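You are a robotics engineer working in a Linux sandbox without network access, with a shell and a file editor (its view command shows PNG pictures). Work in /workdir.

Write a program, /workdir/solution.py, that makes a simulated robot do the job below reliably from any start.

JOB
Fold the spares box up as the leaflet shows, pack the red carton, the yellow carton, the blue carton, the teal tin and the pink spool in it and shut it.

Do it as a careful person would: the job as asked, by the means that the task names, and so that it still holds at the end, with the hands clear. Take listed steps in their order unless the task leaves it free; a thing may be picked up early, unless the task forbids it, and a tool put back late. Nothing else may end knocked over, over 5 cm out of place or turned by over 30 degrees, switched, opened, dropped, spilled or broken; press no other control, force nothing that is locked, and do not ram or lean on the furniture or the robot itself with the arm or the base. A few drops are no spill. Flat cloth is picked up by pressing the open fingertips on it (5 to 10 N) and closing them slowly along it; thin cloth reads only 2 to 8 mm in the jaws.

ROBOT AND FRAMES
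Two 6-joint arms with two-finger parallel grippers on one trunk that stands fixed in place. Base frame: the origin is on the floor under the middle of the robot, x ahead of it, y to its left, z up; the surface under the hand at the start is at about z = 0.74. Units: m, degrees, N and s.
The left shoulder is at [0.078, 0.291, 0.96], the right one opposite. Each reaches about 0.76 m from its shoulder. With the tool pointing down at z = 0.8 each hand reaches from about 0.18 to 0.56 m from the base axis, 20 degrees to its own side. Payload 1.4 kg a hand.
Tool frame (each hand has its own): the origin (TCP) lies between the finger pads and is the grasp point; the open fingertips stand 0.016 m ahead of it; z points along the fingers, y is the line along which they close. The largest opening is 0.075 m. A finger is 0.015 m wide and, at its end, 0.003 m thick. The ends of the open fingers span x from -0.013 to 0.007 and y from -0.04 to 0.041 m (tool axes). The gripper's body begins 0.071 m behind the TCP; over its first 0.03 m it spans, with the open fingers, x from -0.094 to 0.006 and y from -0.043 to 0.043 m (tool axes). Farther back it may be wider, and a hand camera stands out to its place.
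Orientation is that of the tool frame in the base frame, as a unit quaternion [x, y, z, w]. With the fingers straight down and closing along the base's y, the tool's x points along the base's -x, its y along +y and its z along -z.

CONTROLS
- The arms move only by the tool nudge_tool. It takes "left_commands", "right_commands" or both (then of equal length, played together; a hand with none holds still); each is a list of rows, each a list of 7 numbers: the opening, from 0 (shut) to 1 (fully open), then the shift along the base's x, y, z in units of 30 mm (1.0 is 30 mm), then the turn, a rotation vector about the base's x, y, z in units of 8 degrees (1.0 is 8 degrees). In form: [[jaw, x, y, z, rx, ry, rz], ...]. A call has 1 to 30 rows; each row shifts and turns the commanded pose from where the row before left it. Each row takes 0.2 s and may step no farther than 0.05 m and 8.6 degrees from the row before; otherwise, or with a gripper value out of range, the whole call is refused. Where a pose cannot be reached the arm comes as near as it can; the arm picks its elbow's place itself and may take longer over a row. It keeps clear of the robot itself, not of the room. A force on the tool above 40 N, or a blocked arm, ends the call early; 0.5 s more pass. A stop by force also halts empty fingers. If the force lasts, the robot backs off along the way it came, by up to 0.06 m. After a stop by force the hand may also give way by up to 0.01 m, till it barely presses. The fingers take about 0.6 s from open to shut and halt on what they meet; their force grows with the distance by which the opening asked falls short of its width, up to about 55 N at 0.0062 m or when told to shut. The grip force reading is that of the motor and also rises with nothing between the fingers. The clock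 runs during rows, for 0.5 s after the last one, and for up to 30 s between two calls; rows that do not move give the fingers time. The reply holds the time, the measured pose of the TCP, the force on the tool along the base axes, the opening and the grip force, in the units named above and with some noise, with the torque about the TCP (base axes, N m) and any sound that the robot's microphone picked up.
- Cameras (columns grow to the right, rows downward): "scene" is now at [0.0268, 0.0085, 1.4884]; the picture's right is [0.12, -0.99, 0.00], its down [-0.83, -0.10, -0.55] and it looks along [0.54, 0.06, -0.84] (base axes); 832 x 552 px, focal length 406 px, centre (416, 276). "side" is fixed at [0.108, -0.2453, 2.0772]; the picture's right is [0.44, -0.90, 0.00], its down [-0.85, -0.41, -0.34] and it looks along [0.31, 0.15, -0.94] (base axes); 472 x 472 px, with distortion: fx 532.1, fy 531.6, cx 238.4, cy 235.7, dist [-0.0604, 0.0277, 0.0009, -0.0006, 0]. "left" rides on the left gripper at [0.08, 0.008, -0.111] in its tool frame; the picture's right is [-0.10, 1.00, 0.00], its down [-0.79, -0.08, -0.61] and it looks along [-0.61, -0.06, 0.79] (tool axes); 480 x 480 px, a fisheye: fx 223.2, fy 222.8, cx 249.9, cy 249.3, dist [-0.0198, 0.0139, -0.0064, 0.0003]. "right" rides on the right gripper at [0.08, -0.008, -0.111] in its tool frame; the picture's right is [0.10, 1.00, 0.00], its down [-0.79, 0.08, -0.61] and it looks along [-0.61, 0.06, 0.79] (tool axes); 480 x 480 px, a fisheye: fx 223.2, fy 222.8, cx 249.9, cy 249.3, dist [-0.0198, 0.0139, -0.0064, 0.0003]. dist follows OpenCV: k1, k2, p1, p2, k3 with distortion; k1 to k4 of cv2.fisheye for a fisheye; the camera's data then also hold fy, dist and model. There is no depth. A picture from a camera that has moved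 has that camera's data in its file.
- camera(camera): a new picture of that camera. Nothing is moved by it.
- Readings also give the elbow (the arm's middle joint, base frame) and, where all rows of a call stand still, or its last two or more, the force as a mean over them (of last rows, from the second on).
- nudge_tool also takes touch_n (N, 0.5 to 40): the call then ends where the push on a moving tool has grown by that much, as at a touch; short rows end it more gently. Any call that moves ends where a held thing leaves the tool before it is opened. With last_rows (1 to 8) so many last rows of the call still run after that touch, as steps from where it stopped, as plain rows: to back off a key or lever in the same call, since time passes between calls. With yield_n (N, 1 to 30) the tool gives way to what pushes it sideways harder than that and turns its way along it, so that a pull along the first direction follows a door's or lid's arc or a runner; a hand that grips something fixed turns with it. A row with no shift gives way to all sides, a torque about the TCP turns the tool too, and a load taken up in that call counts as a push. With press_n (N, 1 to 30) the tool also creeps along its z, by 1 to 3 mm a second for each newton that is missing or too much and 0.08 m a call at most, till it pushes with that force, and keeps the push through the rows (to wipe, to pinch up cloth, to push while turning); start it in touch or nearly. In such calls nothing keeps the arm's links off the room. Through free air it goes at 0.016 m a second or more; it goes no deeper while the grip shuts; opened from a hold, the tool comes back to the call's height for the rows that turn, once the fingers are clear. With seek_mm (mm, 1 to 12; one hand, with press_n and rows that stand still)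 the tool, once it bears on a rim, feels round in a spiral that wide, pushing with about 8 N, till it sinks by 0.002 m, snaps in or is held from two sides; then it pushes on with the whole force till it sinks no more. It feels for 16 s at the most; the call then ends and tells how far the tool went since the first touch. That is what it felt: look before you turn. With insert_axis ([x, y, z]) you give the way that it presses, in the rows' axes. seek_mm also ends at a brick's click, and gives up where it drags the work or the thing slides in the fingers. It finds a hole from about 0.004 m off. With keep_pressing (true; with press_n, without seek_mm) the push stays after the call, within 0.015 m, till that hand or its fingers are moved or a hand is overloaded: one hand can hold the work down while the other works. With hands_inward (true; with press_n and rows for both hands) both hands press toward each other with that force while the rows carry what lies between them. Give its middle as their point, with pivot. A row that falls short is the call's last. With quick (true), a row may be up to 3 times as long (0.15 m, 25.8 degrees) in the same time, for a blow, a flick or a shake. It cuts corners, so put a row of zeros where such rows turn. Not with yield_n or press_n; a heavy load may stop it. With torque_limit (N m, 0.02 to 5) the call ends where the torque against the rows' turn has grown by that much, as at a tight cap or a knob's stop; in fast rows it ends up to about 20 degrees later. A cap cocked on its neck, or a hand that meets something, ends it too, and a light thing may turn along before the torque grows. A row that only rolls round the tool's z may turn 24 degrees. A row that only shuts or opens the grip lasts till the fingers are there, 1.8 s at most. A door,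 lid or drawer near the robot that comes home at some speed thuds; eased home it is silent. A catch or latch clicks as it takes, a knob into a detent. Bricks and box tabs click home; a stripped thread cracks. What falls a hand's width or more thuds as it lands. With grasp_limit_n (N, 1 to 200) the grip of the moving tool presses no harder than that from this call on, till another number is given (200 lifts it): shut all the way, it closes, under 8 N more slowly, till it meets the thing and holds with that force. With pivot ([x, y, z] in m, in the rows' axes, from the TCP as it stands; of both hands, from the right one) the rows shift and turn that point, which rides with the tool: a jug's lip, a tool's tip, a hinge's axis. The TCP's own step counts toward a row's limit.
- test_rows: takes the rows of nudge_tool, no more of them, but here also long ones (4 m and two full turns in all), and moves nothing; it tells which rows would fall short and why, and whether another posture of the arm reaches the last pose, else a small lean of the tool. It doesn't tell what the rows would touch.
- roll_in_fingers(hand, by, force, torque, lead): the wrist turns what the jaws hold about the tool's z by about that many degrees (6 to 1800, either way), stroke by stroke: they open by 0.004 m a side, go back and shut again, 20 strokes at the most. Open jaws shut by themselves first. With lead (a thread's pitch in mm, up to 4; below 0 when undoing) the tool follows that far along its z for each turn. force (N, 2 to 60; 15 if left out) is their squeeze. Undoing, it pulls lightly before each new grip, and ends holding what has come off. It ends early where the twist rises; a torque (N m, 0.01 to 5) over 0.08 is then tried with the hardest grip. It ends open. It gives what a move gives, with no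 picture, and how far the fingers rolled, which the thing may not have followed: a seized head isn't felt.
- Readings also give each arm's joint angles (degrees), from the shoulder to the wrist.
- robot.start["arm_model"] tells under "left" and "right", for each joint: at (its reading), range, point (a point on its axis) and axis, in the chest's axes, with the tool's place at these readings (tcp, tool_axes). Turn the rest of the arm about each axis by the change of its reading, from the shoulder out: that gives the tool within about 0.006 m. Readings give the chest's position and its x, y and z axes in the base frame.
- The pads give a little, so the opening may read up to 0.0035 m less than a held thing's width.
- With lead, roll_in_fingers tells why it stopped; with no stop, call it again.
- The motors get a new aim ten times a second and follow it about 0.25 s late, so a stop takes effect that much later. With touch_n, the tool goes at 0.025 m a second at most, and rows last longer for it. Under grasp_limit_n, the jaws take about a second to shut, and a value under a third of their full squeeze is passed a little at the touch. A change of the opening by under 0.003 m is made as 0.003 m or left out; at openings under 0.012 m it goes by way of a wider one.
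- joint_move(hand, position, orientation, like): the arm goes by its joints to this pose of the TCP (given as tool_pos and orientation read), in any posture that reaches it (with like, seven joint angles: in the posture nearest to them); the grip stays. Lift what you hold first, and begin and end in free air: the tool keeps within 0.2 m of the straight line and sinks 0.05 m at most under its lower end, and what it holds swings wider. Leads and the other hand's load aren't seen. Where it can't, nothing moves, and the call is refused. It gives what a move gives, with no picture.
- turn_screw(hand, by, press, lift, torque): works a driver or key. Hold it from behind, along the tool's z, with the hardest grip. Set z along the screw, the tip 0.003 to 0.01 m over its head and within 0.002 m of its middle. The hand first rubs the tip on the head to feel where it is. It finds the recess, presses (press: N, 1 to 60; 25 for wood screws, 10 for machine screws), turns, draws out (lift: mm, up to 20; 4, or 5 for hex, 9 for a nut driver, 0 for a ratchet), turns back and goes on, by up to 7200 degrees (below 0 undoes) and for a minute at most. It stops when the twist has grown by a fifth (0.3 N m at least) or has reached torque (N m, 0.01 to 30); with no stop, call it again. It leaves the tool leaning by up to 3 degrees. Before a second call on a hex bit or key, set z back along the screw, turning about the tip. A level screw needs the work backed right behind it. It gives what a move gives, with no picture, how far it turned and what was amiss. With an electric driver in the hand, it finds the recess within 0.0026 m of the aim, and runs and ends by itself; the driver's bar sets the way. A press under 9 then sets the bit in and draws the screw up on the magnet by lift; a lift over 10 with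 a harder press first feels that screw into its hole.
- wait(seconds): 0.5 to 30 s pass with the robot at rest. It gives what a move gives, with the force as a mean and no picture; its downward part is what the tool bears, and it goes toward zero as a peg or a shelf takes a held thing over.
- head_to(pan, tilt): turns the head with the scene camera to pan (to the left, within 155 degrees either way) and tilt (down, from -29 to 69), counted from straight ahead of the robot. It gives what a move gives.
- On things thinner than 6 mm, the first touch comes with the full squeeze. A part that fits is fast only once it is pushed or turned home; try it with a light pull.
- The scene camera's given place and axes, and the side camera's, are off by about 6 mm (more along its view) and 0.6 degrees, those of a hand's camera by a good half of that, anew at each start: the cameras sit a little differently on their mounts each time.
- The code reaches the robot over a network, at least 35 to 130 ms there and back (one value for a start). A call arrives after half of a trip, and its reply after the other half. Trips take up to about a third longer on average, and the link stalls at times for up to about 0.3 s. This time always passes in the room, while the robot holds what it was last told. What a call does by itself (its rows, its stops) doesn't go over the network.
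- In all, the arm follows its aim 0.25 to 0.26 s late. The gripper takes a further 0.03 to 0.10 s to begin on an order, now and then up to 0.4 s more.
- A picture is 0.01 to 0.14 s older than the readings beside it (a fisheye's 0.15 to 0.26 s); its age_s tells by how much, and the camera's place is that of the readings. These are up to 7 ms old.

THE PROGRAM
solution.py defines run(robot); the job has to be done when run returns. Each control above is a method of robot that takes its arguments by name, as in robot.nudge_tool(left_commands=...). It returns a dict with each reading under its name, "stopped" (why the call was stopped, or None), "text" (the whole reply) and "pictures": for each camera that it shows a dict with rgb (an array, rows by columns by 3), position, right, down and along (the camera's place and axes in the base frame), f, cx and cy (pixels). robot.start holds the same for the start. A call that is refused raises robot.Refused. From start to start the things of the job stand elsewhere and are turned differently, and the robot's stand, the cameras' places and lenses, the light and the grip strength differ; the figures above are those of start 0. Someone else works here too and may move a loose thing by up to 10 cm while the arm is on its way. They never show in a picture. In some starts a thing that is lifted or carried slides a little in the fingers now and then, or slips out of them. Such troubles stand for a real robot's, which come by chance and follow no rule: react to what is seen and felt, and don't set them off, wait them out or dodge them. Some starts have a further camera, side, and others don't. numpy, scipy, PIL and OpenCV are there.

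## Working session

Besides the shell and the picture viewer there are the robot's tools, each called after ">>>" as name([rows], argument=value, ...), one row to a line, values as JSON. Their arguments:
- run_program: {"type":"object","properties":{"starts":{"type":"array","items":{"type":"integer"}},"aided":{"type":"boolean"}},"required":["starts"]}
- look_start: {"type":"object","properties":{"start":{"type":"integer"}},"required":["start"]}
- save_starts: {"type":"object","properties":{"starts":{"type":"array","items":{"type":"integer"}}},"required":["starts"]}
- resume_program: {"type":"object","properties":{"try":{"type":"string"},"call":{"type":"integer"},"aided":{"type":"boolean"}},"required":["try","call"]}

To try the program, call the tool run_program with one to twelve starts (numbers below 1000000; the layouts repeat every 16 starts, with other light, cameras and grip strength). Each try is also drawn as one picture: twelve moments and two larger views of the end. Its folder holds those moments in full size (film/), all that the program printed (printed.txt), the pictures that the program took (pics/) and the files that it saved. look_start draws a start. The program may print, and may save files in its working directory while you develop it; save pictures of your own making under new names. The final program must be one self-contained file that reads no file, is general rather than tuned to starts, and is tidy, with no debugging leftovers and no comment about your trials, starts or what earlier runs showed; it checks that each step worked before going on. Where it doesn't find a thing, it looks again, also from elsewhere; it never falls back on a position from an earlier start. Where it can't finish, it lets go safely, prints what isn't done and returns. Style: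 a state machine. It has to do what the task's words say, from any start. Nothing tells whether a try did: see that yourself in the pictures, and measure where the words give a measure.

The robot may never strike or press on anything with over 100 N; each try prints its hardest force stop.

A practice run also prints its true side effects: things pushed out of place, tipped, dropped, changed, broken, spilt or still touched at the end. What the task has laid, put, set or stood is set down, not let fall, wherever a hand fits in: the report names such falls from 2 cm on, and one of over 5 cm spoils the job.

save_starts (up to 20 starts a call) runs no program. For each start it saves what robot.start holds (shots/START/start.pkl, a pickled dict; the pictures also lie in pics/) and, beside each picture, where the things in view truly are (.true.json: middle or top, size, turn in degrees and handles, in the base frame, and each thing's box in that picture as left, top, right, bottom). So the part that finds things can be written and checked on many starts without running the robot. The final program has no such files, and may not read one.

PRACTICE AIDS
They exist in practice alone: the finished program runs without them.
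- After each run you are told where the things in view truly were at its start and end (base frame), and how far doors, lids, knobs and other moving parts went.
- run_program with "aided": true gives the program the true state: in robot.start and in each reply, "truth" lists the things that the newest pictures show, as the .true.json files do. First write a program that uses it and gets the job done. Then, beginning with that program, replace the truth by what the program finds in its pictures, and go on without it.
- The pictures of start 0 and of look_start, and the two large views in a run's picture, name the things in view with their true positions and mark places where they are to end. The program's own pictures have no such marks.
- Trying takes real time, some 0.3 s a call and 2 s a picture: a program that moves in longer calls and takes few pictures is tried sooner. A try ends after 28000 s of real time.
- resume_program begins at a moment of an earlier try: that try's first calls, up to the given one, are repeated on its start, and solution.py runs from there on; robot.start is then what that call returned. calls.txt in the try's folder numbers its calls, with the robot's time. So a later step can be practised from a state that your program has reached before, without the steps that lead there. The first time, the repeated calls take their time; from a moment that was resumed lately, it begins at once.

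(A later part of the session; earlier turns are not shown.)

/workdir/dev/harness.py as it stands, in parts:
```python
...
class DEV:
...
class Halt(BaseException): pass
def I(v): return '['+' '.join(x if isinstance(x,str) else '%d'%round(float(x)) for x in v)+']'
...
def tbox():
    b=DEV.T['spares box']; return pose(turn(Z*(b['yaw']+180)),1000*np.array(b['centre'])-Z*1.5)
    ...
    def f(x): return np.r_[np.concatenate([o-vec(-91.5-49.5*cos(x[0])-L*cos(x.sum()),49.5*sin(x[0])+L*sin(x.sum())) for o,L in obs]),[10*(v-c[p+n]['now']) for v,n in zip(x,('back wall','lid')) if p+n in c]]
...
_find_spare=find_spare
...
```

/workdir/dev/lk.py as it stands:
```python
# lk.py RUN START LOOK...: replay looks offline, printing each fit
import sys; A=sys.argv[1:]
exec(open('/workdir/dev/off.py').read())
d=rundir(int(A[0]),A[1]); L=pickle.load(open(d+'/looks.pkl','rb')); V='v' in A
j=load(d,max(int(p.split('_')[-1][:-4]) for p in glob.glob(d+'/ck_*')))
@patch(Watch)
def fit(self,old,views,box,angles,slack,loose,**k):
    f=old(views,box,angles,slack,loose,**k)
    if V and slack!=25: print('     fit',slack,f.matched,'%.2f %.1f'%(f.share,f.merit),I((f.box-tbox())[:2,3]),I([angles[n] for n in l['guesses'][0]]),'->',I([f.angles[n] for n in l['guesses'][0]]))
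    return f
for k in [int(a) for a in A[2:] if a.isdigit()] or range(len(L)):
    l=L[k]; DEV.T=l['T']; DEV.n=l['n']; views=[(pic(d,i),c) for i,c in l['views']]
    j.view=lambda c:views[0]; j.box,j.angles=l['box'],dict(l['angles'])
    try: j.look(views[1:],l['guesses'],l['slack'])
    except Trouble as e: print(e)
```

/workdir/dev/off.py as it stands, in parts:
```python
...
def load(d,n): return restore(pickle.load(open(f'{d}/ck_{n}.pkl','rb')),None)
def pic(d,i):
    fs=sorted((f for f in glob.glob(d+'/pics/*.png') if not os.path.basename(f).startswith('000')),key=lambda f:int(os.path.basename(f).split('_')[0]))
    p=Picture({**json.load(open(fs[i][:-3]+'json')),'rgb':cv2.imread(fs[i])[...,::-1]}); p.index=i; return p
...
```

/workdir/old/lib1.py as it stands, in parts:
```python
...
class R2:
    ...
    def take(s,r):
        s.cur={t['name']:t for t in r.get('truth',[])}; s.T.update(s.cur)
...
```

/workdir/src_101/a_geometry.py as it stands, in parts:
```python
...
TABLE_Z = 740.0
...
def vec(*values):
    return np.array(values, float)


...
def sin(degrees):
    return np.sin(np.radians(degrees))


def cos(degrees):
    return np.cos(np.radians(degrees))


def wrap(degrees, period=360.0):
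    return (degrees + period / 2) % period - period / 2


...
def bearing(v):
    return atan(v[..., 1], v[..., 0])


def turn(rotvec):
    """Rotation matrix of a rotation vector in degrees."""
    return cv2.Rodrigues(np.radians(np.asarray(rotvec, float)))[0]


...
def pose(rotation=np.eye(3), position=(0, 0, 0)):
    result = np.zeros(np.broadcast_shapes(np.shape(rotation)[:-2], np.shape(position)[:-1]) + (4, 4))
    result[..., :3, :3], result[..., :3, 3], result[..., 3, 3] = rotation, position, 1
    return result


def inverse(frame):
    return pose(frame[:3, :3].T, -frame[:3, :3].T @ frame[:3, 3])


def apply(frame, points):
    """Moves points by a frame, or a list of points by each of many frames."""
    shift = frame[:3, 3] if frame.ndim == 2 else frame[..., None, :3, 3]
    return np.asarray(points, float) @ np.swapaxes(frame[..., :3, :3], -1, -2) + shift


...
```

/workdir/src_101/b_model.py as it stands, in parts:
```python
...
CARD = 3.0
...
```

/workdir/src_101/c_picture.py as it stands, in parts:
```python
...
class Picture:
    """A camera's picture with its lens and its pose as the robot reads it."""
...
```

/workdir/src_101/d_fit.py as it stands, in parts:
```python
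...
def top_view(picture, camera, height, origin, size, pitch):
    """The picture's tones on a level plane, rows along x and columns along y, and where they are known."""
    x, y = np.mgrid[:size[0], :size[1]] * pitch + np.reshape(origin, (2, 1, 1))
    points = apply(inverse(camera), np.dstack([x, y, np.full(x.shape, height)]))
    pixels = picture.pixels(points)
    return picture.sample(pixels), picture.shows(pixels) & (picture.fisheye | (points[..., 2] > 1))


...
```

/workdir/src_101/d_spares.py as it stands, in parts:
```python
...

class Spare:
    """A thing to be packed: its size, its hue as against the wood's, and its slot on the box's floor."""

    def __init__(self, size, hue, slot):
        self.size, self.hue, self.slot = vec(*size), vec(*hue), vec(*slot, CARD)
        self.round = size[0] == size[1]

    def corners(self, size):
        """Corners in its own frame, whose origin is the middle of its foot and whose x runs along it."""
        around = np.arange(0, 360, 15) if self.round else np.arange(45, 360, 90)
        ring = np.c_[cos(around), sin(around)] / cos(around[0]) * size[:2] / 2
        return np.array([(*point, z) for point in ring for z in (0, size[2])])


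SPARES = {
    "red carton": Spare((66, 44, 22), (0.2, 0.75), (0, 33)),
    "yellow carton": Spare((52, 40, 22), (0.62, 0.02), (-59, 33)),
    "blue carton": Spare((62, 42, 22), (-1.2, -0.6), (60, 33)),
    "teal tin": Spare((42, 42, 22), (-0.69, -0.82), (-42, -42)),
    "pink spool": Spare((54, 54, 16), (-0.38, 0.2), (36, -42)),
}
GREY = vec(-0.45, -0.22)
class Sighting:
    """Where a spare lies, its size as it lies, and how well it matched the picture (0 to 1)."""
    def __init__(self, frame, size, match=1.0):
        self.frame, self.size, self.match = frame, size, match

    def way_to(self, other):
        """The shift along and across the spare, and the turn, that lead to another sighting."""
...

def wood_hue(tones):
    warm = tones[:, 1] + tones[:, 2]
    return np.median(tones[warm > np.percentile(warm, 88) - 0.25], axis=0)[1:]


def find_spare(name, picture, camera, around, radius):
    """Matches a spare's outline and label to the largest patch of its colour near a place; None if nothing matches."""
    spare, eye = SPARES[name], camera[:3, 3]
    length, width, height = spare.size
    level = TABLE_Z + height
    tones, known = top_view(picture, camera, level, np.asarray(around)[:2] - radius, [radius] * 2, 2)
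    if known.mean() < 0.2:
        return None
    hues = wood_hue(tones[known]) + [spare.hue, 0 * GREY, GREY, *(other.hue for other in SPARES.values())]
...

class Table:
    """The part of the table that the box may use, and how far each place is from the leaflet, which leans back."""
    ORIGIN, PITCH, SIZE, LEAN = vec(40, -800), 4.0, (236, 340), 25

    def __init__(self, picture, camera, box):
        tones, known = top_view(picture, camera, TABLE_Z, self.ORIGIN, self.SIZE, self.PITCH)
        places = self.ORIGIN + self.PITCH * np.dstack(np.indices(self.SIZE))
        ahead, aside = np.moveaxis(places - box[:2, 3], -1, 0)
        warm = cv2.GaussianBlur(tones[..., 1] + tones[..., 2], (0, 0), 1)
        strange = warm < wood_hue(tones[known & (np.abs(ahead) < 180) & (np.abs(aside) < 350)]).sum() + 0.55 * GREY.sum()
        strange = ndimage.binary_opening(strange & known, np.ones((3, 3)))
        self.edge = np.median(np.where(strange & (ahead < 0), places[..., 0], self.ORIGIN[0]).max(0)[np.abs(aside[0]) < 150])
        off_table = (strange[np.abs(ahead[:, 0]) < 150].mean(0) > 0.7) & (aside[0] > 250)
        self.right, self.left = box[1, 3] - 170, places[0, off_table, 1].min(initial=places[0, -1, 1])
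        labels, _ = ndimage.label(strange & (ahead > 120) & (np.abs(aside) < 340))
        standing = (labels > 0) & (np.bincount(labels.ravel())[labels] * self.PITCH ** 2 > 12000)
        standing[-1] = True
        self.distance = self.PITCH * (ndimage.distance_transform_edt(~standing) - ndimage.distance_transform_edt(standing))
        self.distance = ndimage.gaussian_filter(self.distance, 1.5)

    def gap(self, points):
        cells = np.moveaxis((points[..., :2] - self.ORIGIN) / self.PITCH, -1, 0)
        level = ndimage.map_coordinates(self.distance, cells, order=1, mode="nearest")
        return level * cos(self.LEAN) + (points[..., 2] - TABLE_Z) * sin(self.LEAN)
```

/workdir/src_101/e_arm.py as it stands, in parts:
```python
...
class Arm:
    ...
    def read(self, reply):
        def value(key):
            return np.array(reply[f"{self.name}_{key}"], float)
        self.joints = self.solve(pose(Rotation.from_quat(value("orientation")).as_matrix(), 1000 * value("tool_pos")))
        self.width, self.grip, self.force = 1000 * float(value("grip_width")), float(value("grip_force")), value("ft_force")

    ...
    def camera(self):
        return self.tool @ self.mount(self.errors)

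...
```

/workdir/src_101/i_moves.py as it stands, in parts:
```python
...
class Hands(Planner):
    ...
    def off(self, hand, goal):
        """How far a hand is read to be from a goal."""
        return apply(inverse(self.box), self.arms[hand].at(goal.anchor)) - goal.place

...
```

>>> run_program(starts=[67,60], aided=true)

```text
start 67: the program ran to its end; ended at 285 s after 149 calls; force stops 0; side effects: none; picture: runs/104_start67/film.png
truly, at the start (base frame, m): spares box middle [0.398, -0.148, 0.741], turned 167.0 degrees; red carton middle [0.271, 0.108, 0.751], turned -90.0 degrees; spares box inside top [0.398, -0.149, 0.743], turned 167.0 degrees; yellow carton middle [0.364, 0.141, 0.751], turned -80.0 degrees; blue carton middle [0.513, 0.09, 0.751], turned -108.0 degrees; teal tin middle [0.359, 0.225, 0.751], turned -117.0 degrees; pink spool middle [0.44, 0.189, 0.748], turned -122.0 degrees; spares box right side middle [0.275, -0.118, 0.741], turned to 0.0 degrees (shut 90.0, open 0.0); spares box inner wall middle [0.438, 0.019, 0.741], turned to 0.0 degrees (shut 90.0, open 0.0); spares box right back ear middle [0.249, -0.231, 0.741], turned to 0.0 degrees (shut 90.0, open 0.0); spares box right front ear middle [0.303, -0.004, 0.741], turned to -0.0 degrees (shut 90.0, open 0.0); spares box wall top middle [0.432, -0.007, 0.741], turned to -0.0 degrees (shut 90.0, open 0.0); spares box back wall middle [0.371, -0.261, 0.741], turned to -0.0 degrees (shut 90.0, open 0.0); spares box front wall middle [0.425, -0.034, 0.741], turned to -0.0 degrees (shut 90.0, open 0.0); spares box left side middle [0.521, -0.177, 0.741], turned to 0.0 degrees (shut 90.0, open 0.0); spares box right lid wing middle [0.231,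 -0.345, 0.741], turned to 0.0 degrees (shut 90.0, open 0.0)
truly, at the end (base frame, m): 
truly, parts that move: spares box right side turns from 90 (shut) to 0 (open) degrees: 0 at the start, 0 to 0 on the way, 0 at the end; spares box inner wall turns from 90 (shut) to 0 (open) degrees: 0 at the start, 0 to 0 on the way, 0 at the end; spares box right back ear turns from 90 (shut) to 0 (open) degrees: 0 at the start, 0 to 0 on the way, 0 at the end; spares box right front ear turns from 90 (shut) to 0 (open) degrees: -0 at the start, -0 to -0 on the way, -0 at the end; spares box wall top turns from 90 (shut) to 0 (open) degrees: -0 at the start, -0 to -0 on the way, -0 at the end; spares box back wall turns from 90 (shut) to 0 (open) degrees: -0 at the start, -0 to -0 on the way, -0 at the end; spares box front wall turns from 90 (shut) to 0 (open) degrees: -0 at the start, -0 to -0 on the way, -0 at the end; spares box left side turns from 90 (shut) to 0 (open) degrees: 0 at the start, 0 to 0 on the way, 0 at the end

start 60: the program ran to its end; ended at 834 s after 427 calls; force stops 0; side effects: sp tape on the floor; sp tape was dropped, not set down; pink spool was let fall 68 cm into its place; picture: runs/104_start60/film.png
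truly, at the start (base frame, m): spares box middle [0.499, -0.279, 0.741], turned 164.0 degrees; red carton middle [0.364, -0.008, 0.751], turned -109.0 degrees; spares box inside top [0.499, -0.28, 0.743], turned 164.0 degrees; yellow carton middle [0.509, 0.046, 0.751], turned -110.0 degrees; blue carton middle [0.609, -0.011, 0.751], turned -81.0 degrees; teal tin middle [0.421, 0.096, 0.751], turned -119.0 degrees; pink spool middle [0.546, 0.124, 0.748], turned -99.0 degrees; spares box right side middle [0.378, -0.245, 0.741], turned to 0.0 degrees (shut 90.0, open 0.0); spares box right front ear middle [0.409, -0.131, 0.741], turned to -0.0 degrees (shut 90.0, open 0.0); spares box right back ear middle [0.347, -0.356, 0.741], turned to 0.0 degrees (shut 90.0, open 0.0); spares box front wall middle [0.53, -0.167, 0.741], turned to -0.0 degrees (shut 90.0, open 0.0); spares box wall top middle [0.538, -0.14, 0.741], turned to -0.0 degrees (shut 90.0, open 0.0); spares box inner wall middle [0.545, -0.113, 0.741], turned to 0.0 degrees (shut 90.0, open 0.0); spares box back wall middle [0.468, -0.391, 0.741], turned to -0.0 degrees (shut 90.0, open 0.0); spares box right lid wing middle [0.325, -0.469, 0.741], turned to 0.0 degrees (shut 90.0, open 0.0); spares box lid middle [0.438, -0.497, 0.741], turned to 0.0 degrees (shut 90.0, open 0.0)
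truly, at the end (base frame, m): spares box middle [0.499, -0.279, 0.741], turned 164.0 degrees; red carton middle [0.364, -0.008, 0.751], turned -110.0 degrees; spares box inside top [0.499, -0.28, 0.743], turned 164.0 degrees; yellow carton middle [0.509, 0.046, 0.751], turned -110.0 degrees; blue carton middle [0.609, -0.011, 0.751], turned -81.0 degrees; teal tin middle [0.42, 0.079, 0.751], turned 91.0 degrees; pink spool middle [0.556, 0.191, 0.008], turned -113.0 degrees; spares box right lid wing middle [0.325, -0.469, 0.741], turned to 0.0 degrees (shut 90.0, open 0.0); spares box lid flap middle [0.409, -0.6, 0.741], turned to 0.0 degrees (shut 90.0, open 0.0); spares box lid middle [0.438, -0.497, 0.741], turned to 0.0 degrees (shut 90.0, open 0.0); spares box right back ear middle [0.347, -0.356, 0.741], turned to 0.0 degrees (shut 90.0, open 0.0); spares box back wall middle [0.468, -0.391, 0.741], turned to -0.0 degrees (shut 90.0, open 0.0); spares box left lid wing middle [0.549, -0.532, 0.741], turned to 0.0 degrees (shut 90.0, open 0.0); spares box right side middle [0.378, -0.245, 0.741], turned to 0.0 degrees (shut 90.0, open 0.0)
truly, parts that move: spares box right side turns from 90 (shut) to 0 (open) degrees: 0 at the start, 0 to 0 on the way, 0 at the end; spares box right front ear turns from 90 (shut) to 0 (open) degrees: -0 at the start, -0 to -0 on the way, -0 at the end; spares box right back ear turns from 90 (shut) to 0 (open) degrees: 0 at the start, 0 to 0 on the way, 0 at the end; spares box front wall turns from 90 (shut) to 0 (open) degrees: -0 at the start, -0 to -0 on the way, -0 at the end; spares box wall top turns from 90 (shut) to 0 (open) degrees: -0 at the start, -0 to -0 on the way, -0 at the end; spares box inner wall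 turns from 90 (shut) to 0 (open) degrees: 0 at the start, 0 to 0 on the way, 0 at the end; spares box back wall turns from 90 (shut) to 0 (open) degrees: -0 at the start, -0 to -0 on the way, -0 at the end; spares box right lid wing turns from 90 (shut) to 0 (open) degrees: 0 at the start, 0 to 0 on the way, 0 at the end
Trouble while raising the sides: no free way for the left hand
Trouble while raising the sides: no free way for the left hand
Trouble while raising the sides: no free way for the left hand
Trouble while raising the sides: no free way for the left hand
Trouble while raising the sides: no free way for the left hand
Trouble while raising the sides: no free way for the left hand
Trouble while raising the sides: no free way for the left hand
Trouble while raising the sides: no free way for the left hand
Trouble while raising the sides: no free way for the left hand
Trouble while raising the sides: no free way for the left hand
Trouble while raising the sides: no free way for the left hand
Trouble while raising the sides: no free way for the left hand
Trouble while raising the sides: no free way for the left hand
Trouble while raising the sides: no free way for the left hand
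Trouble while raising the sides: no free way for the left hand
Trouble while raising the sides: no free way for the left hand
Trouble while raising the sides: no free way for the left hand
Trouble while raising the sides: no free way for the left hand
Not done: raising the sides, folding the ears in, raising the front wall, rolling the inner wall over, locking the tabs, raising the lid, folding the wings, folding the flap, packing the spares, shutting the lid
```

```bash
cd /workdir && for s in 67 60; do grep "^#" runs/104_start$s/log.txt | grep -v " cal " | sed "s/{'red.*'teal/teal/" | cut -c1-150 | uniq | head -7; done; python3 - <<'E'
import pickle,cv2,numpy as np
rows=[]
for d in ('104_start67','104_start60','103_start74'):
    S=pickle.load(open(f'runs/{d}/shots.pkl','rb'))[:15]
    r=[]
    for i in (5,6,9,10,13):
        if i>=len(S): r.append(np.zeros((300,300,3),np.uint8)); continue
        im=S[i]['picture']['rgb'][...,::-1]
        r.append(cv2.resize(im[170:370,130:330] if S[i]['cam']=='scene' else im[20:320,90:390],(300,300)))
    rows.append(np.hstack(r))
cv2.imwrite('/tmp/a.png',np.vstack(rows))
E
```

```text
# T teal tin': ([0.359, 0.225, 0.751], -117.0, 0), 'pink spool': ([0.44, 0.189, 0.748], -122.0, 0)}
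# T teal tin': ([0.366, 0.226, 0.761], 163.0, 90), 'pink spool': ([0.435, 0.195, 0.766], 163.0, 90)}
# T teal tin': ([0.373, 0.227, 0.761], 84.0, 144), 'pink spool': ([0.435, 0.195, 0.766], 163.0, 90)}
# END 149 t=285 cpu 26 SIDES box=[398 -148 -13]
# T teal tin': ([0.421, 0.096, 0.751], -119.0, 0), 'pink spool': ([0.546, 0.124, 0.748], -99.0, 0)}
# tumble pink spool the left hand can't reach its place
# T teal tin': ([0.419, 0.091, 0.761], -29.0, 90), 'pink spool': ([0.556, 0.191, 0.748], 95.0, 180)}
# END 427 t=834 cpu 78 SIDES box=[499 -279 -16]
```

View /tmp/a.png

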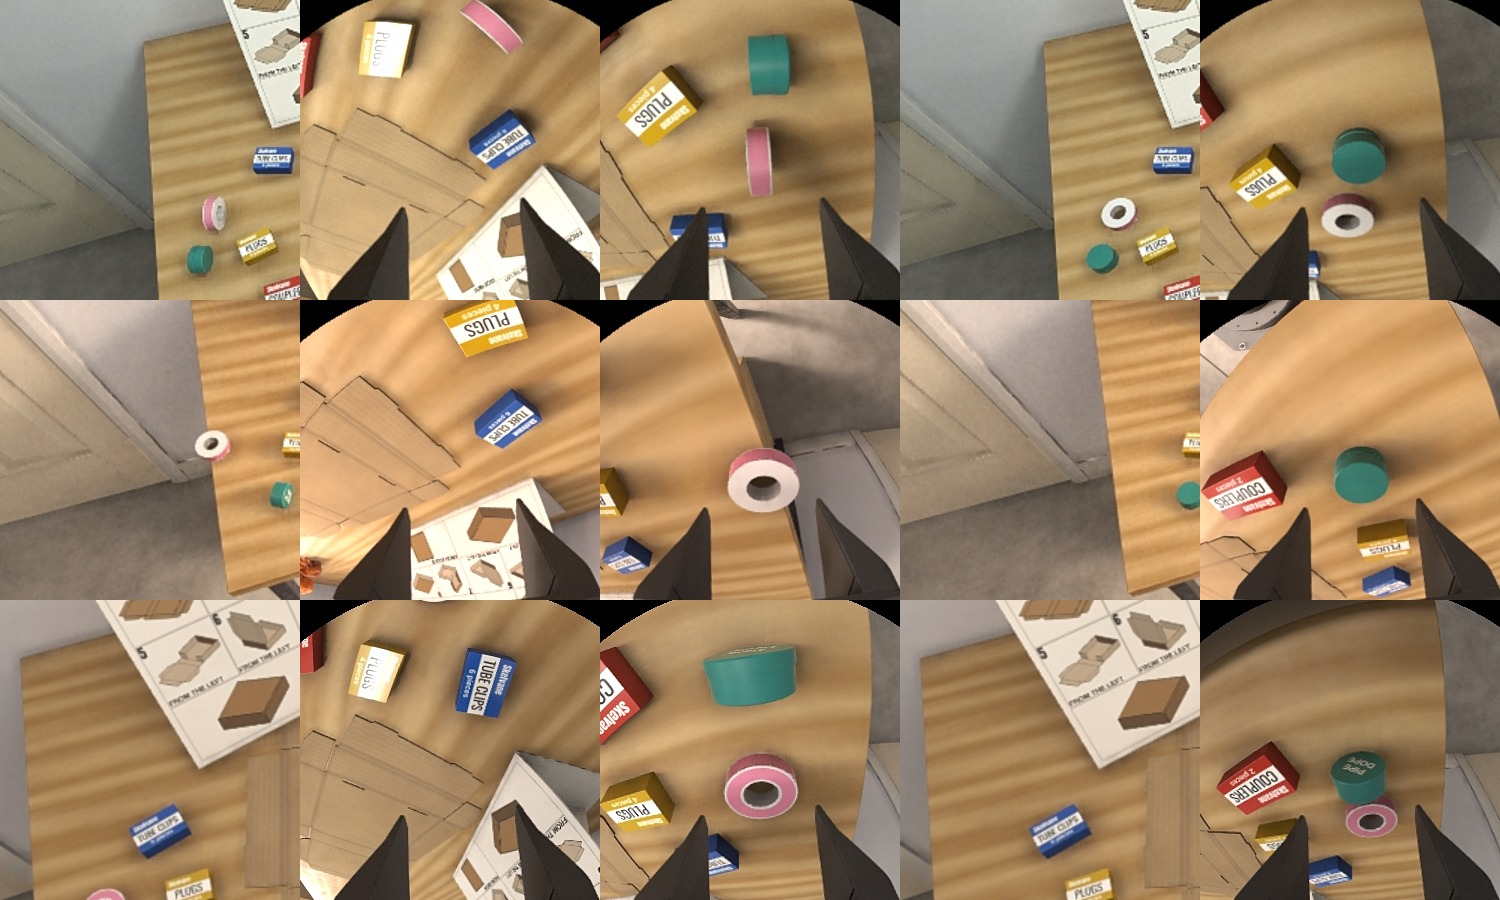

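```bash
cd /workdir; cat dev/ed.py | head -12; cat > /tmp/e.py <<'E'
exec(open('dev/ed.py').read())
s=open('src/d_spares.py').read()
a=s.index("class Spare:"); b=s.index("SPARES = {")
s=s[:a]+'''class Spare:
    """A thing to be packed: its size, its hue as against the wood's, its slot on the box's floor, and whether a face is white."""

    def __init__(self, size, hue, slot, pale=False):
        self.size, self.hue, self.slot, self.pale = vec(*size), vec(*hue), vec(*slot, CARD), pale
        self.round = size[0] == size[1]

    def corners(self, size):
        """Corners in its own frame, whose origin is the middle of its foot and whose x runs along it."""
        around = np.arange(0, 360, 15) if self.round else np.arange(45, 360, 90)
        ring = np.c_[cos(around), sin(around)] / cos(around[0])
        points = np.array([(x, y, z) if size[2] == self.size[2] else (x, z, y) for x, y in ring for z in (-1, 1)])
        return (points + Z) * size / 2


'''+s[b:]
s=s.replace("(-0.38, 0.2), (36, -42)),","(-0.38, 0.2), (36, -42), pale=True),")
s=s.replace('''        self.frame, self.size, self.match = frame, size, match
''','''        self.frame, self.size, self.match = frame, size, match
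        self.round = size[0] == size[1]
''')
s=s.replace('''def wood_hue(tones):
    warm = tones[:, 1] + tones[:, 2]
    return np.median(tones[warm > np.percentile(warm, 88) - 0.25], axis=0)[1:]
''','''def wood_tones(tones):
    warm = tones[:, 1] + tones[:, 2]
    return np.median(tones[warm > np.percentile(warm, 88) - 0.25], axis=0)
''').replace("wood_hue(tones[known & (np.abs(ahead) < 180) & (np.abs(aside) < 350)]).sum()","wood_tones(tones[known & (np.abs(ahead) < 180) & (np.abs(aside) < 350)])[1:].sum()")
a=s.index("def find_spare("); b=s.index("class Table:")
s=s[:a]+'''def find_spare(name, picture, camera, around, radius, others):
    """Matches a spare's outline and label to the largest patch of its colour near a place; None if nothing matches.

    What the sightings of other spares cover is left out.
    """
    spare, eye = SPARES[name], camera[:3, 3]
    length, width, height = spare.size
    level, origin = TABLE_Z + height, np.asarray(around)[:2] - radius
    tones, known = top_view(picture, camera, level, origin, [radius] * 2, 2)
    if known.mean() < 0.2:
        return None
    wood = wood_tones(tones[known])
    hues = wood[1:] + [spare.hue, 0 * GREY, GREY, *(each.hue for each in SPARES.values())]

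    def cover(points, corner, count, pitch=1):
        rays = points - eye
        outline = ((eye + rays * (level - eye[2]) / np.minimum(rays[:, 2:], -1))[:, :2] - corner) / pitch
        return cv2.fillConvexPoly(np.zeros((count, count), np.float32), cv2.convexHull(np.int32(16 * outline[:, ::-1])), 1, shift=4)

    def worth(corner, count, pitch, *tables):
        """Maps of the picture by tables for the spare's colour, wood, white and all else."""
        view = top_view(picture, camera, level, corner, (count, count), pitch)[0]
        kind = np.linalg.norm(view[..., None, 1:] - hues, axis=-1).argmin(-1)
        if spare.pale:
            for each in set(others) - {name}:
                kind[cover(apply(others[each].frame, SPARES[each].corners(others[each].size + (4, 4, 0))), corner, count, pitch) > 0] = 3
            patches = ndimage.label((kind == 2) & (view[..., 0] > wood[0]))[0]
            kind[(kind == 2) & (np.bincount(patches.ravel())[patches] * pitch ** 2 > 1.3 * length * width)] = 3
        return [np.float32(np.take(table, kind, mode="clip")) for table in tables]
    density = ndimage.gaussian_filter(known * worth(origin, radius, 2, (1, 0, 0.5 * spare.pale, 0))[0], 9, mode="constant")
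    centre = origin + 2 * np.array(np.unravel_index(density.argmax(), density.shape))
    body, label = worth(centre - 100, 201, 1, (1, -0.4, 0.7 * spare.pale, 0), (0.3, -0.3, 0.8, 0.4))
    found = []
    for size in [spare.size, vec(length, height, width)] + [vec(width, height, length)] * (not spare.round):
        for yaw in [0] if size[0] == size[1] else range(0, 180, 3):
            frame, lying = pose(turn(Z * yaw), (*centre, TABLE_Z)), size[2] == height
            whole = cover(apply(frame, spare.corners(size)), centre - 75, 151)
            band = cover(apply(frame, spare.corners(size * (1, 0.4, 1))[1::2]), centre - 75, 151) * np.float32(lying and not spare.round)
            score = cv2.matchTemplate(body, whole - band, cv2.TM_CCORR) + cv2.matchTemplate(label, band, cv2.TM_CCORR)
            frame[:2, 3] += np.array(np.unravel_index(cv2.GaussianBlur(score, (0, 0), 1.5).argmax(), score.shape)) - 25
            found.append((score.max() * (1 if lying else 0.85), Sighting(frame, size, score.max() / whole.sum())))
    best = max(found, key=lambda pair: pair[0])[1]
    return best if best.match > 0.2 else None


'''+s[b:]
open('src/d_spares.py','w').write(s)
E
python3 /tmp/e.py
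cat > dev/spset.py <<'E'
# collects pack/shut-stage pictures with truth -> dev/spset.pkl
import pickle,glob,re,json,cv2,numpy as np,sys
out=[]
for d in sorted(glob.glob('runs/099_*')+glob.glob('runs/101_*')+glob.glob('runs/097_*')+glob.glob('runs/094_*')):
    log=open(d+'/log.txt').read(); st=[(int(a),b) for a,b in re.findall(r'^@ (\d+) (\w+)',log,re.M)]
    pics=sorted(glob.glob(d+'/pics/*.png'),key=lambda f:int(f.split('/')[-1].split('_')[0]))
    L=pickle.load(open(d+'/looks.pkl','rb'))
    for i,l in enumerate(L):
        stage=[b for a,b in st if a<l['n']][-1]
        if stage=='pack' or i==len(L)-1 or i==0:
            out.append(dict(d=d,i=i,stage=stage,views=[(pics[k],c) for k,c in l['views']],box=l['after'],T=l['T']))
pickle.dump(out,open('dev/spset.pkl','wb')); print(len(out)); print([(f) for f,c in out[2]['views']])
E
grep -n "pics" dev/lk.py | head -3; python3 dev/spset.py
```

```text
import glob
def sub(f,a,b,n=1):
    p=glob.glob(f'/workdir/src/{f}*')[0]; s=open(p).read()
    assert s.count(a)>=1,('missing',a[:60]); assert n==0 or s.count(a)==n,('count',s.count(a),a[:60])
    open(p,'w').write(s.replace(a,b))
def between(f,a,b,new):
    """replace from the start of a up to (not including) b"""
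    p=glob.glob(f'/workdir/src/{f}*')[0]; s=open(p).read(); i=s.index(a); k=s.index(b,i+1) if b else len(s)
    open(p,'w').write(s[:i]+new+s[k:])
680
['runs/094_start12/pics/608_scene.png', 'runs/094_start12/pics/607_scene.png']
```

```bash
cd /workdir && head -12 dev/lk.py | cut -c1-260; grep -n "pics" dev/*.py | cut -c1-260 | head -6
```

```text
# lk.py RUN START LOOK...: replay looks offline, printing each fit
import sys; A=sys.argv[1:]
exec(open('/workdir/dev/off.py').read())
d=rundir(int(A[0]),A[1]); L=pickle.load(open(d+'/looks.pkl','rb')); V='v' in A
j=load(d,max(int(p.split('_')[-1][:-4]) for p in glob.glob(d+'/ck_*')))
@patch(Watch)
def fit(self,old,views,box,angles,slack,loose,**k):
    f=old(views,box,angles,slack,loose,**k)
    if V and slack!=25: print('     fit',slack,f.matched,'%.2f %.1f'%(f.share,f.merit),I((f.box-tbox())[:2,3]),I([angles[n] for n in l['guesses'][0]]),'->',I([f.angles[n] for n in l['guesses'][0]]))
    return f
for k in [int(a) for a in A[2:] if a.isdigit()] or range(len(L)):
    l=L[k]; DEV.T=l['T']; DEV.n=l['n']; views=[(pic(d,i),c) for i,c in l['views']]
dev/ends.py:5:    f=sorted(glob.glob(d+'/pics/*_scene.png'),key=lambda f:int(os.path.basename(f).split('_')[0]))[-1]
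dev/ev1.py:10:    cs=[c for c in s['pics'] if use=='both' or (c=='scene')==(use=='scene')][:2]; P=[Picture(s['pics'][c][0]) for c in cs]
dev/learn.py:9:    for c,(d,_) in s['pics'].items():
dev/mkset.py:8:        pics={c:(d,o['cam']) for o in g for c,d in o['pictures'].items()}
dev/mkset.py:9:        if 'scene' not in pics or len(pics)<2: continue
dev/mkset.py:15:        S.append(dict(id=(run,k-len(g)),pics=pics,ang=ang,fresh=list(fresh),true=pose(turn(Z*(b['yaw']+180)),(*(1000*np.array(b['centre'][:2])),TABLE_Z)),box=g[-1]['box'],head=g[-1]['head'],last={k:v for k,v in (g[-1]['last'] or {}).items() if 
```

```bash
cd /workdir && cat dev/off.py | cut -c1-260
```

```text
# offline: load src + harness
import os,glob,pickle,time,json
os.environ['OMP_NUM_THREADS']=os.environ['OPENBLAS_NUM_THREADS']='1'
os.makedirs('/tmp/off',exist_ok=True); os.chdir('/tmp/off')
for f in sorted(glob.glob('/workdir/src/*.py'))+['/workdir/dev/harness.py']: exec(compile(open(f).read(),f,'exec'))
STOP=None
def log(*a): print(*a)
def rundir(run,s='*'): return glob.glob(f'/workdir/runs/{run:03d}_start{s}')[0]
def load(d,n): return restore(pickle.load(open(f'{d}/ck_{n}.pkl','rb')),None)
def pic(d,i):
    fs=sorted((f for f in glob.glob(d+'/pics/*.png') if not os.path.basename(f).startswith('000')),key=lambda f:int(os.path.basename(f).split('_')[0]))
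    p=Picture({**json.load(open(fs[i][:-3]+'json')),'rgb':cv2.imread(fs[i])[...,::-1]}); p.index=i; return p
def grid(ims,n):
    ims=[cv2.resize(i,ims[0].shape[1::-1]) for i in ims]; ims+=[ims[0]*0]*(-len(ims)%n)
    cv2.imwrite('/tmp/a.png',np.vstack([np.hstack(ims[i:i+n]) for i in range(0,len(ims),n)]))
def overlay(p,cam,angles,S=1.6,color=(0,255,0)):
    """cam: pose in box frame"""
    im=cv2.resize(p.rgb,None,fx=S,fy=S,interpolation=cv2.INTER_CUBIC); im=(255*(im/255.)**0.8).astype(np.uint8); v=inverse(cam)
    if angles is not None:
        fr=panel_frames(angles); eye=cam[:3,3]
        pts=np.vstack([apply(fr[n],np.linspace(a,b,int(np.linalg.norm(a-b)/8)+2)) for n,P in PANELS.items() for a,b in zip(P.outline,np.roll(P.outline,-1,0))])
        pts=pts[Solid(angles).cast(eye,unit(pts-eye))[0]>np.linalg.norm(pts-eye,axis=1)-9]
        for q in ((p.pixels(apply(v,pts))+.5)*S-.5): cv2.circle(im,tuple((q*16).astype(int).tolist()),12,color,-1,cv2.LINE_AA,4)
    if p.fisheye: return np.ascontiguousarray(im[::-1,::-1,::-1][int(110*S):])
    c=(p.pixels(apply(v,vec(0,-60,40)))*S).astype(int); im=np.pad(im,((900,900),(900,900),(0,0))); h,w=int(135*S),int(175*S)
    return cv2.resize(np.ascontiguousarray(im[c[1]+900-h:c[1]+900+h,c[0]+900-w:c[0]+900+w,::-1]),(int(480*S),int(480*S)-int(110*S)))
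def replay(run,s,k,mask=True):
    """job and views as they were at look k"""
    d=rundir(run,s); L=pickle.load(open(d+'/looks.pkl','rb'))[k]
    j=load(d,max(n for n in (int(re.search(r'ck_(\d+)',f)[1]) for f in glob.glob(d+'/ck_*')) if n<=L['n']))
    rep=[r for n,c,kw,r in pickle.load(open(d+'/calls.pkl','rb')) if n<=L['n']][-1]
    V=[(pic(d,i),c) for i,c in L['views']]
    for a in j.arms.values():
        a.read(rep)
        if mask: V[0][0].hide(apply(inverse(V[0][1]),a.balls(a.joints[None],[a.width],a.errors)[0]),RADII)
    j.box,j.angles=L['box'],dict(L['angles']); j.rigid=TRAY if list(State).index(j.stage)>6 and 'front' not in L['guesses'][0] else {}; j.angles.update(j.rigid); j.view=lambda c:V[0]; DEV.T=L['T']; DEV.n=L['n']
    return j,V,L
```

```bash
cd /workdir && rm dev/spset.py dev/spset.pkl; cat > dev/spev.py <<'E'
# spev.py tumble | RUNS... : spare finder against truth
import sys; A=sys.argv[1:]
exec(open('/workdir/dev/off.py').read())
def allof(p,c,box):
    S={}
    for n in SPARES:
        s=_find_spare(n,p,c,apply(box,(0,130,0)),420,S)
        if s: S[n]=s
    return S
def err(s,t,box): return (apply(inverse(box),s.frame[:3,3])-apply(inverse(tbox()),1000*np.array(t['centre'])))[:2]
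def say(s,t,box): return 'None' if not s else '%s y%d h%d/%d %.2f'%(I(err(s,t,box)),wrap(bearing(s.frame[:3,0]),180),s.size[2],2*(1000*t['centre'][2]-740),s.match)
if A==['tumble']:
    for d in ('104_start67','104_start60','103_start74'):
        for k,h in enumerate(pickle.load(open(f'/workdir/runs/{d}/shots.pkl','rb'))[:15]):
            p=pic('/workdir/runs/'+d,h['index']); DEV.T=T=h['T']
            if k%5==0: S=allof(p,h['camera'],h['box']); R=S
            else: R={n:_find_spare(n,p,h['camera'],*((1000*np.array(T[n]['centre']),110) if k%5>2 else (apply(h['box'],[(0,250,0),(-120,180,0)][k%5-1]),220)),S) for n in ('teal tin','pink spool')}
            print(d,k,h['cam'],*(' | '+n[5:]+' '+say(R.get(n),T[n],h['box']) for n in ('teal tin','pink spool') if k%5<3 or (k%5==3)==(n=='teal tin')))
    d='/workdir/runs/102_start75/pics/'; box=pose(turn(Z*0),(400,-130,740))
    for f in ('716_scene','739_scene','736_left','741_left','743_left','745_left','751_left','764_scene','766_left','808_scene'):
        p=Picture({**json.load(open(d+f+'.json')),'rgb':cv2.imread(d+f+'.png')[...,::-1]})
        if 'scene' in f: S=allof(p,p.pose,box); s=S.get('pink spool')
        else: s=_find_spare('pink spool',p,p.pose,(400,0,740),220,S)
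        print(f,s and (I(s.frame[:2,3]),I(s.size),round(s.match,2)))
else:
  M={'pack':[],'shut':[]}; E=[]
  for run in A:
    for d in sorted(glob.glob(f'/workdir/runs/{int(run):03d}_*')):
        txt=open(d+'/log.txt').read(); st=[(int(a),b) for a,b in re.findall(r'^@ (\d+) (\w+)',txt,re.M)]
        L=pickle.load(open(d+'/looks.pkl','rb')); ks=[i for i,l in enumerate(L) if (l['n'],'pack') in st]
        if not ks: continue
        for i in {ks[0],ks[-2],ks[-1],len(L)-1}:
            l=L[i]; DEV.T=l['T']; k,c=l['views'][0]; S=allof(pic(d,k),c,l['after'])
            if i not in ks:
                M['shut'].append(max([s.match for s in S.values()],default=0))
                if S: print(d[-11:],'end',{n:(I(s.frame[:2,3]),round(float(s.match),2)) for n,s in S.items()})
                continue
            for n in SPARES:
                s,t=S.get(n),l['T'][n]
                if s and SPARES[n].round: M['pack'].append(s.match); E.append(np.linalg.norm(err(s,t,l['after'])))
                if not s or np.linalg.norm(err(s,t,l['after']))>7 or s.size[2]>25: print(d[-11:],i,'last'*(i==ks[-1]),n,say(s,t,l['after']))
  print(len(E),'err',np.percentile(E,[50,90,100]),'match',np.percentile(M['pack'],[0,5,50])*100,'end',max(M['shut']))
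E
python3 dev/spev.py tumble; (time python3 dev/spev.py 101 > /tmp/o1) 2>&1 | grep real & python3 dev/spev.py 99 > /tmp/o2; wait; cat /tmp/o1 /tmp/o2 | cut -c1-150 | head -50
```

```text
104_start67 0 scene  | tin [-3 0] y0 h22/22 0.55  | spool [-2 0] y0 h16/16 0.60
104_start67 1 left  | tin None  | spool [-3 -1] y0 h16/16 0.57
104_start67 2 left  | tin None  | spool [-3 0] y0 h16/16 0.59
104_start67 3 left  | tin [-4 0] y0 h22/22 0.60
104_start67 4 left  | spool [-4 0] y0 h16/16 0.62
104_start67 5 scene  | tin [0 5] y0 h22/42 0.55  | spool [-4 1] y-12 h54/52 0.68
104_start67 6 left  | tin None  | spool [-4 -2] y-15 h54/52 0.78
104_start67 7 left  | tin None  | spool [-6 -1] y-9 h54/52 0.56
104_start67 8 left  | tin [-5 -2] y-21 h42/42 0.74
104_start67 9 left  | spool [-7 0] y-18 h54/52 0.77
104_start67 10 scene  | tin [-4 -1] y0 h22/42 0.71  | spool [4 0] y0 h16/52 0.47
104_start67 11 left  | tin None  | spool [4 -2] y0 h16/52 0.41
104_start67 12 left  | tin None  | spool [3 -2] y0 h16/52 0.47
104_start67 13 left  | tin [-5 -1] y0 h22/42 0.71
104_start67 14 left  | spool [3 -3] y0 h16/52 0.49
104_start60 0 scene  | tin [3 1] y0 h22/22 0.49  | spool [4 0] y0 h16/16 0.63
104_start60 1 left  | tin None  | spool None
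104_start60 2 left  | tin None  | spool None
104_start60 3 left  | tin [-1 3] y0 h22/22 0.63
104_start60 4 left  | spool [0 2] y0 h16/16 0.68
104_start60 5 scene  | tin [7 4] y0 h22/42 0.40  | spool [4 2] y0 h16/16 0.61
104_start60 6 left  | tin None  | spool None
104_start60 7 left  | tin None  | spool None
104_start60 8 left  | tin [1 4] y-27 h42/42 0.74
104_start60 9 left  | spool [0 4] y0 h16/16 0.57
104_start60 10 scene  | tin [1 1] y0 h22/22 0.71  | spool None
104_start60 11 left  | tin None  | spool None
104_start60 12 left  | tin [1 1] y0 h22/22 0.45  | spool None
104_start60 13 left  | tin [-1 3] y0 h22/22 0.75
104_start60 14 scene  | spool None
103_start74 0 scene  | tin [-1 -1] y0 h22/22 0.55  | spool [-2 1] y0 h16/16 0.64
103_start74 1 left  | tin None  | spool [-2 0] y0 h16/16 0.27
103_start74 2 left  | tin None  | spool [-3 0] y0 h16/16 0.42
103_start74 3 left  | tin [-2 1] y0 h22/22 0.66
103_start74 4 left  | spool [-3 1] y0 h16/16 0.67
103_start74 5 scene  | tin [0 0] y69 h42/42 0.59  | spool [-2 1] y0 h16/16 0.64
103_start74 6 left  | tin None  | spool [-2 -1] y0 h16/16 0.22
103_start74 7 left  | tin None  | spool [-2 -1] y0 h16/16 0.33
103_start74 8 left  | tin [7 1] y0 h22/42 0.74
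103_start74 9 left  | spool [-3 1] y0 h16/16 0.67
103_start74 10 scene  | tin [-1 -1] y75 h42/42 0.57  | spool [-1 0] y0 h16/16 0.63
103_start74 11 left  | tin None  | spool None
103_start74 12 left  | tin None  | spool None
103_start74 13 left  | tin [7 1] y0 h22/42 0.75
103_start74 14 left  | spool [-3 1] y0 h16/16 0.66
716_scene ('[477 170]', '[54 54 16]', np.float32(0.65))
739_scene ('[333 39]', '[54 54 16]', np.float32(0.42))
736_left ('[397 70]', '[54 54 16]', np.float32(0.54))
741_left None
743_left ('[331 47]', '[54 54 16]', np.float32(0.52))
745_left ('[331 45]', '[54 54 16]', np.float32(0.47))
751_left None
764_scene ('[333 39]', '[54 54 16]', np.float32(0.42))
766_left None
808_scene ('[333 39]', '[54 54 16]', np.float32(0.43))
real	1m58.512s
101_start48 end {'red carton': ('[-42 -426]', 0.27), 'blue carton': ('[-42 -426]', 0.27)}
101_start49 end {'red carton': ('[-112 -435]', 0.27), 'blue carton': ('[-112 -435]', 0.26)}
101_start51 end {'blue carton': ('[-85 -402]', 0.27)}
101_start53 end {'red carton': ('[-134 -430]', 0.27), 'blue carton': ('[-134 -430]', 0.26), 'pink spool': ('[722 425]', 0.41)}
101_start54 end {'red carton': ('[-109 -422]', 0.28), 'blue carton': ('[-109 -422]', 0.27)}
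101_start55 end {'blue carton': ('[-34 -416]', 0.27)}
101_start58 end {'red carton': ('[-117 -436]', 0.28), 'blue carton': ('[-117 -436]', 0.26), 'pink spool': ('[-36 -28]', 0.34)}
101_start59 end {'red carton': ('[-100 -425]', 0.27), 'blue carton': ('[-100 -425]', 0.26)}
101_start60 end {'red carton': ('[-89 -463]', 0.27), 'blue carton': ('[-89 -463]', 0.26), 'pink spool': ('[257 158]', 0.39)}
101_start61 end {'blue carton': ('[-107 -444]', 0.26), 'pink spool': ('[217 218]', 0.39)}
101_start62 end {'blue carton': ('[-71 -409]', 0.27)}
101_start63 end {'blue carton': ('[48 -381]', 0.27)}
72 err [2.1 3.7 4.6] match [46.2 49.7 60.8] end 0.41353762
099_start17 end {'red carton': ('[-87 -424]', 0.28), 'blue carton': ('[-87 -424]', 0.26)}
099_start18 end {'red carton': ('[-30 -444]', 0.27), 'blue carton': ('[-30 -444]', 0.26)}
099_start19 end {'blue carton': ('[-110 -434]', 0.26), 'pink spool': ('[768 -204]', 0.32)}
099_start23 end {'blue carton': ('[-30 -405]', 0.27), 'pink spool': ('[512 467]', 0.28)}
099_start28 end {'red carton': ('[-17 -469]', 0.27), 'blue carton': ('[-17 -469]', 0.26), 'pink spool': ('[255 -205]', 0.53)}
099_start33 end {'red carton': ('[-76 -419]', 0.27), 'yellow carton': ('[-76 -419]', 0.26), 'blue carton': ('[-76 -419]', 0.26)}
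099_start37 end {'red carton': ('[-63 -376]', 0.29), 'blue carton': ('[-63 -376]', 0.27), 'pink spool': ('[200 -288]', 0.28)}
099_start40 end {'red carton': ('[14 -394]', 0.27), 'blue carton': ('[14 -426]', 0.27)}
099_start41 end {'red carton': ('[6 -410]', 0.28), 'blue carton': ('[6 -410]', 0.27), 'pink spool': ('[209 -243]', 0.45)}
099_start42 end {'blue carton': ('[-110 -439]', 0.26), 'pink spool': ('[-33 -22]', 0.28)}
099_start47 end {'blue carton': ('[-93 -432]', 0.26), 'pink spool': ('[-37 -22]', 0.3)}
099_start52 end {'red carton': ('[-86 -401]', 0.28), 'blue carton': ('[-86 -401]', 0.27)}
72 err [2.6 3.7 4.9] match [47.1 49.1 60.8] end 0.5269158
```

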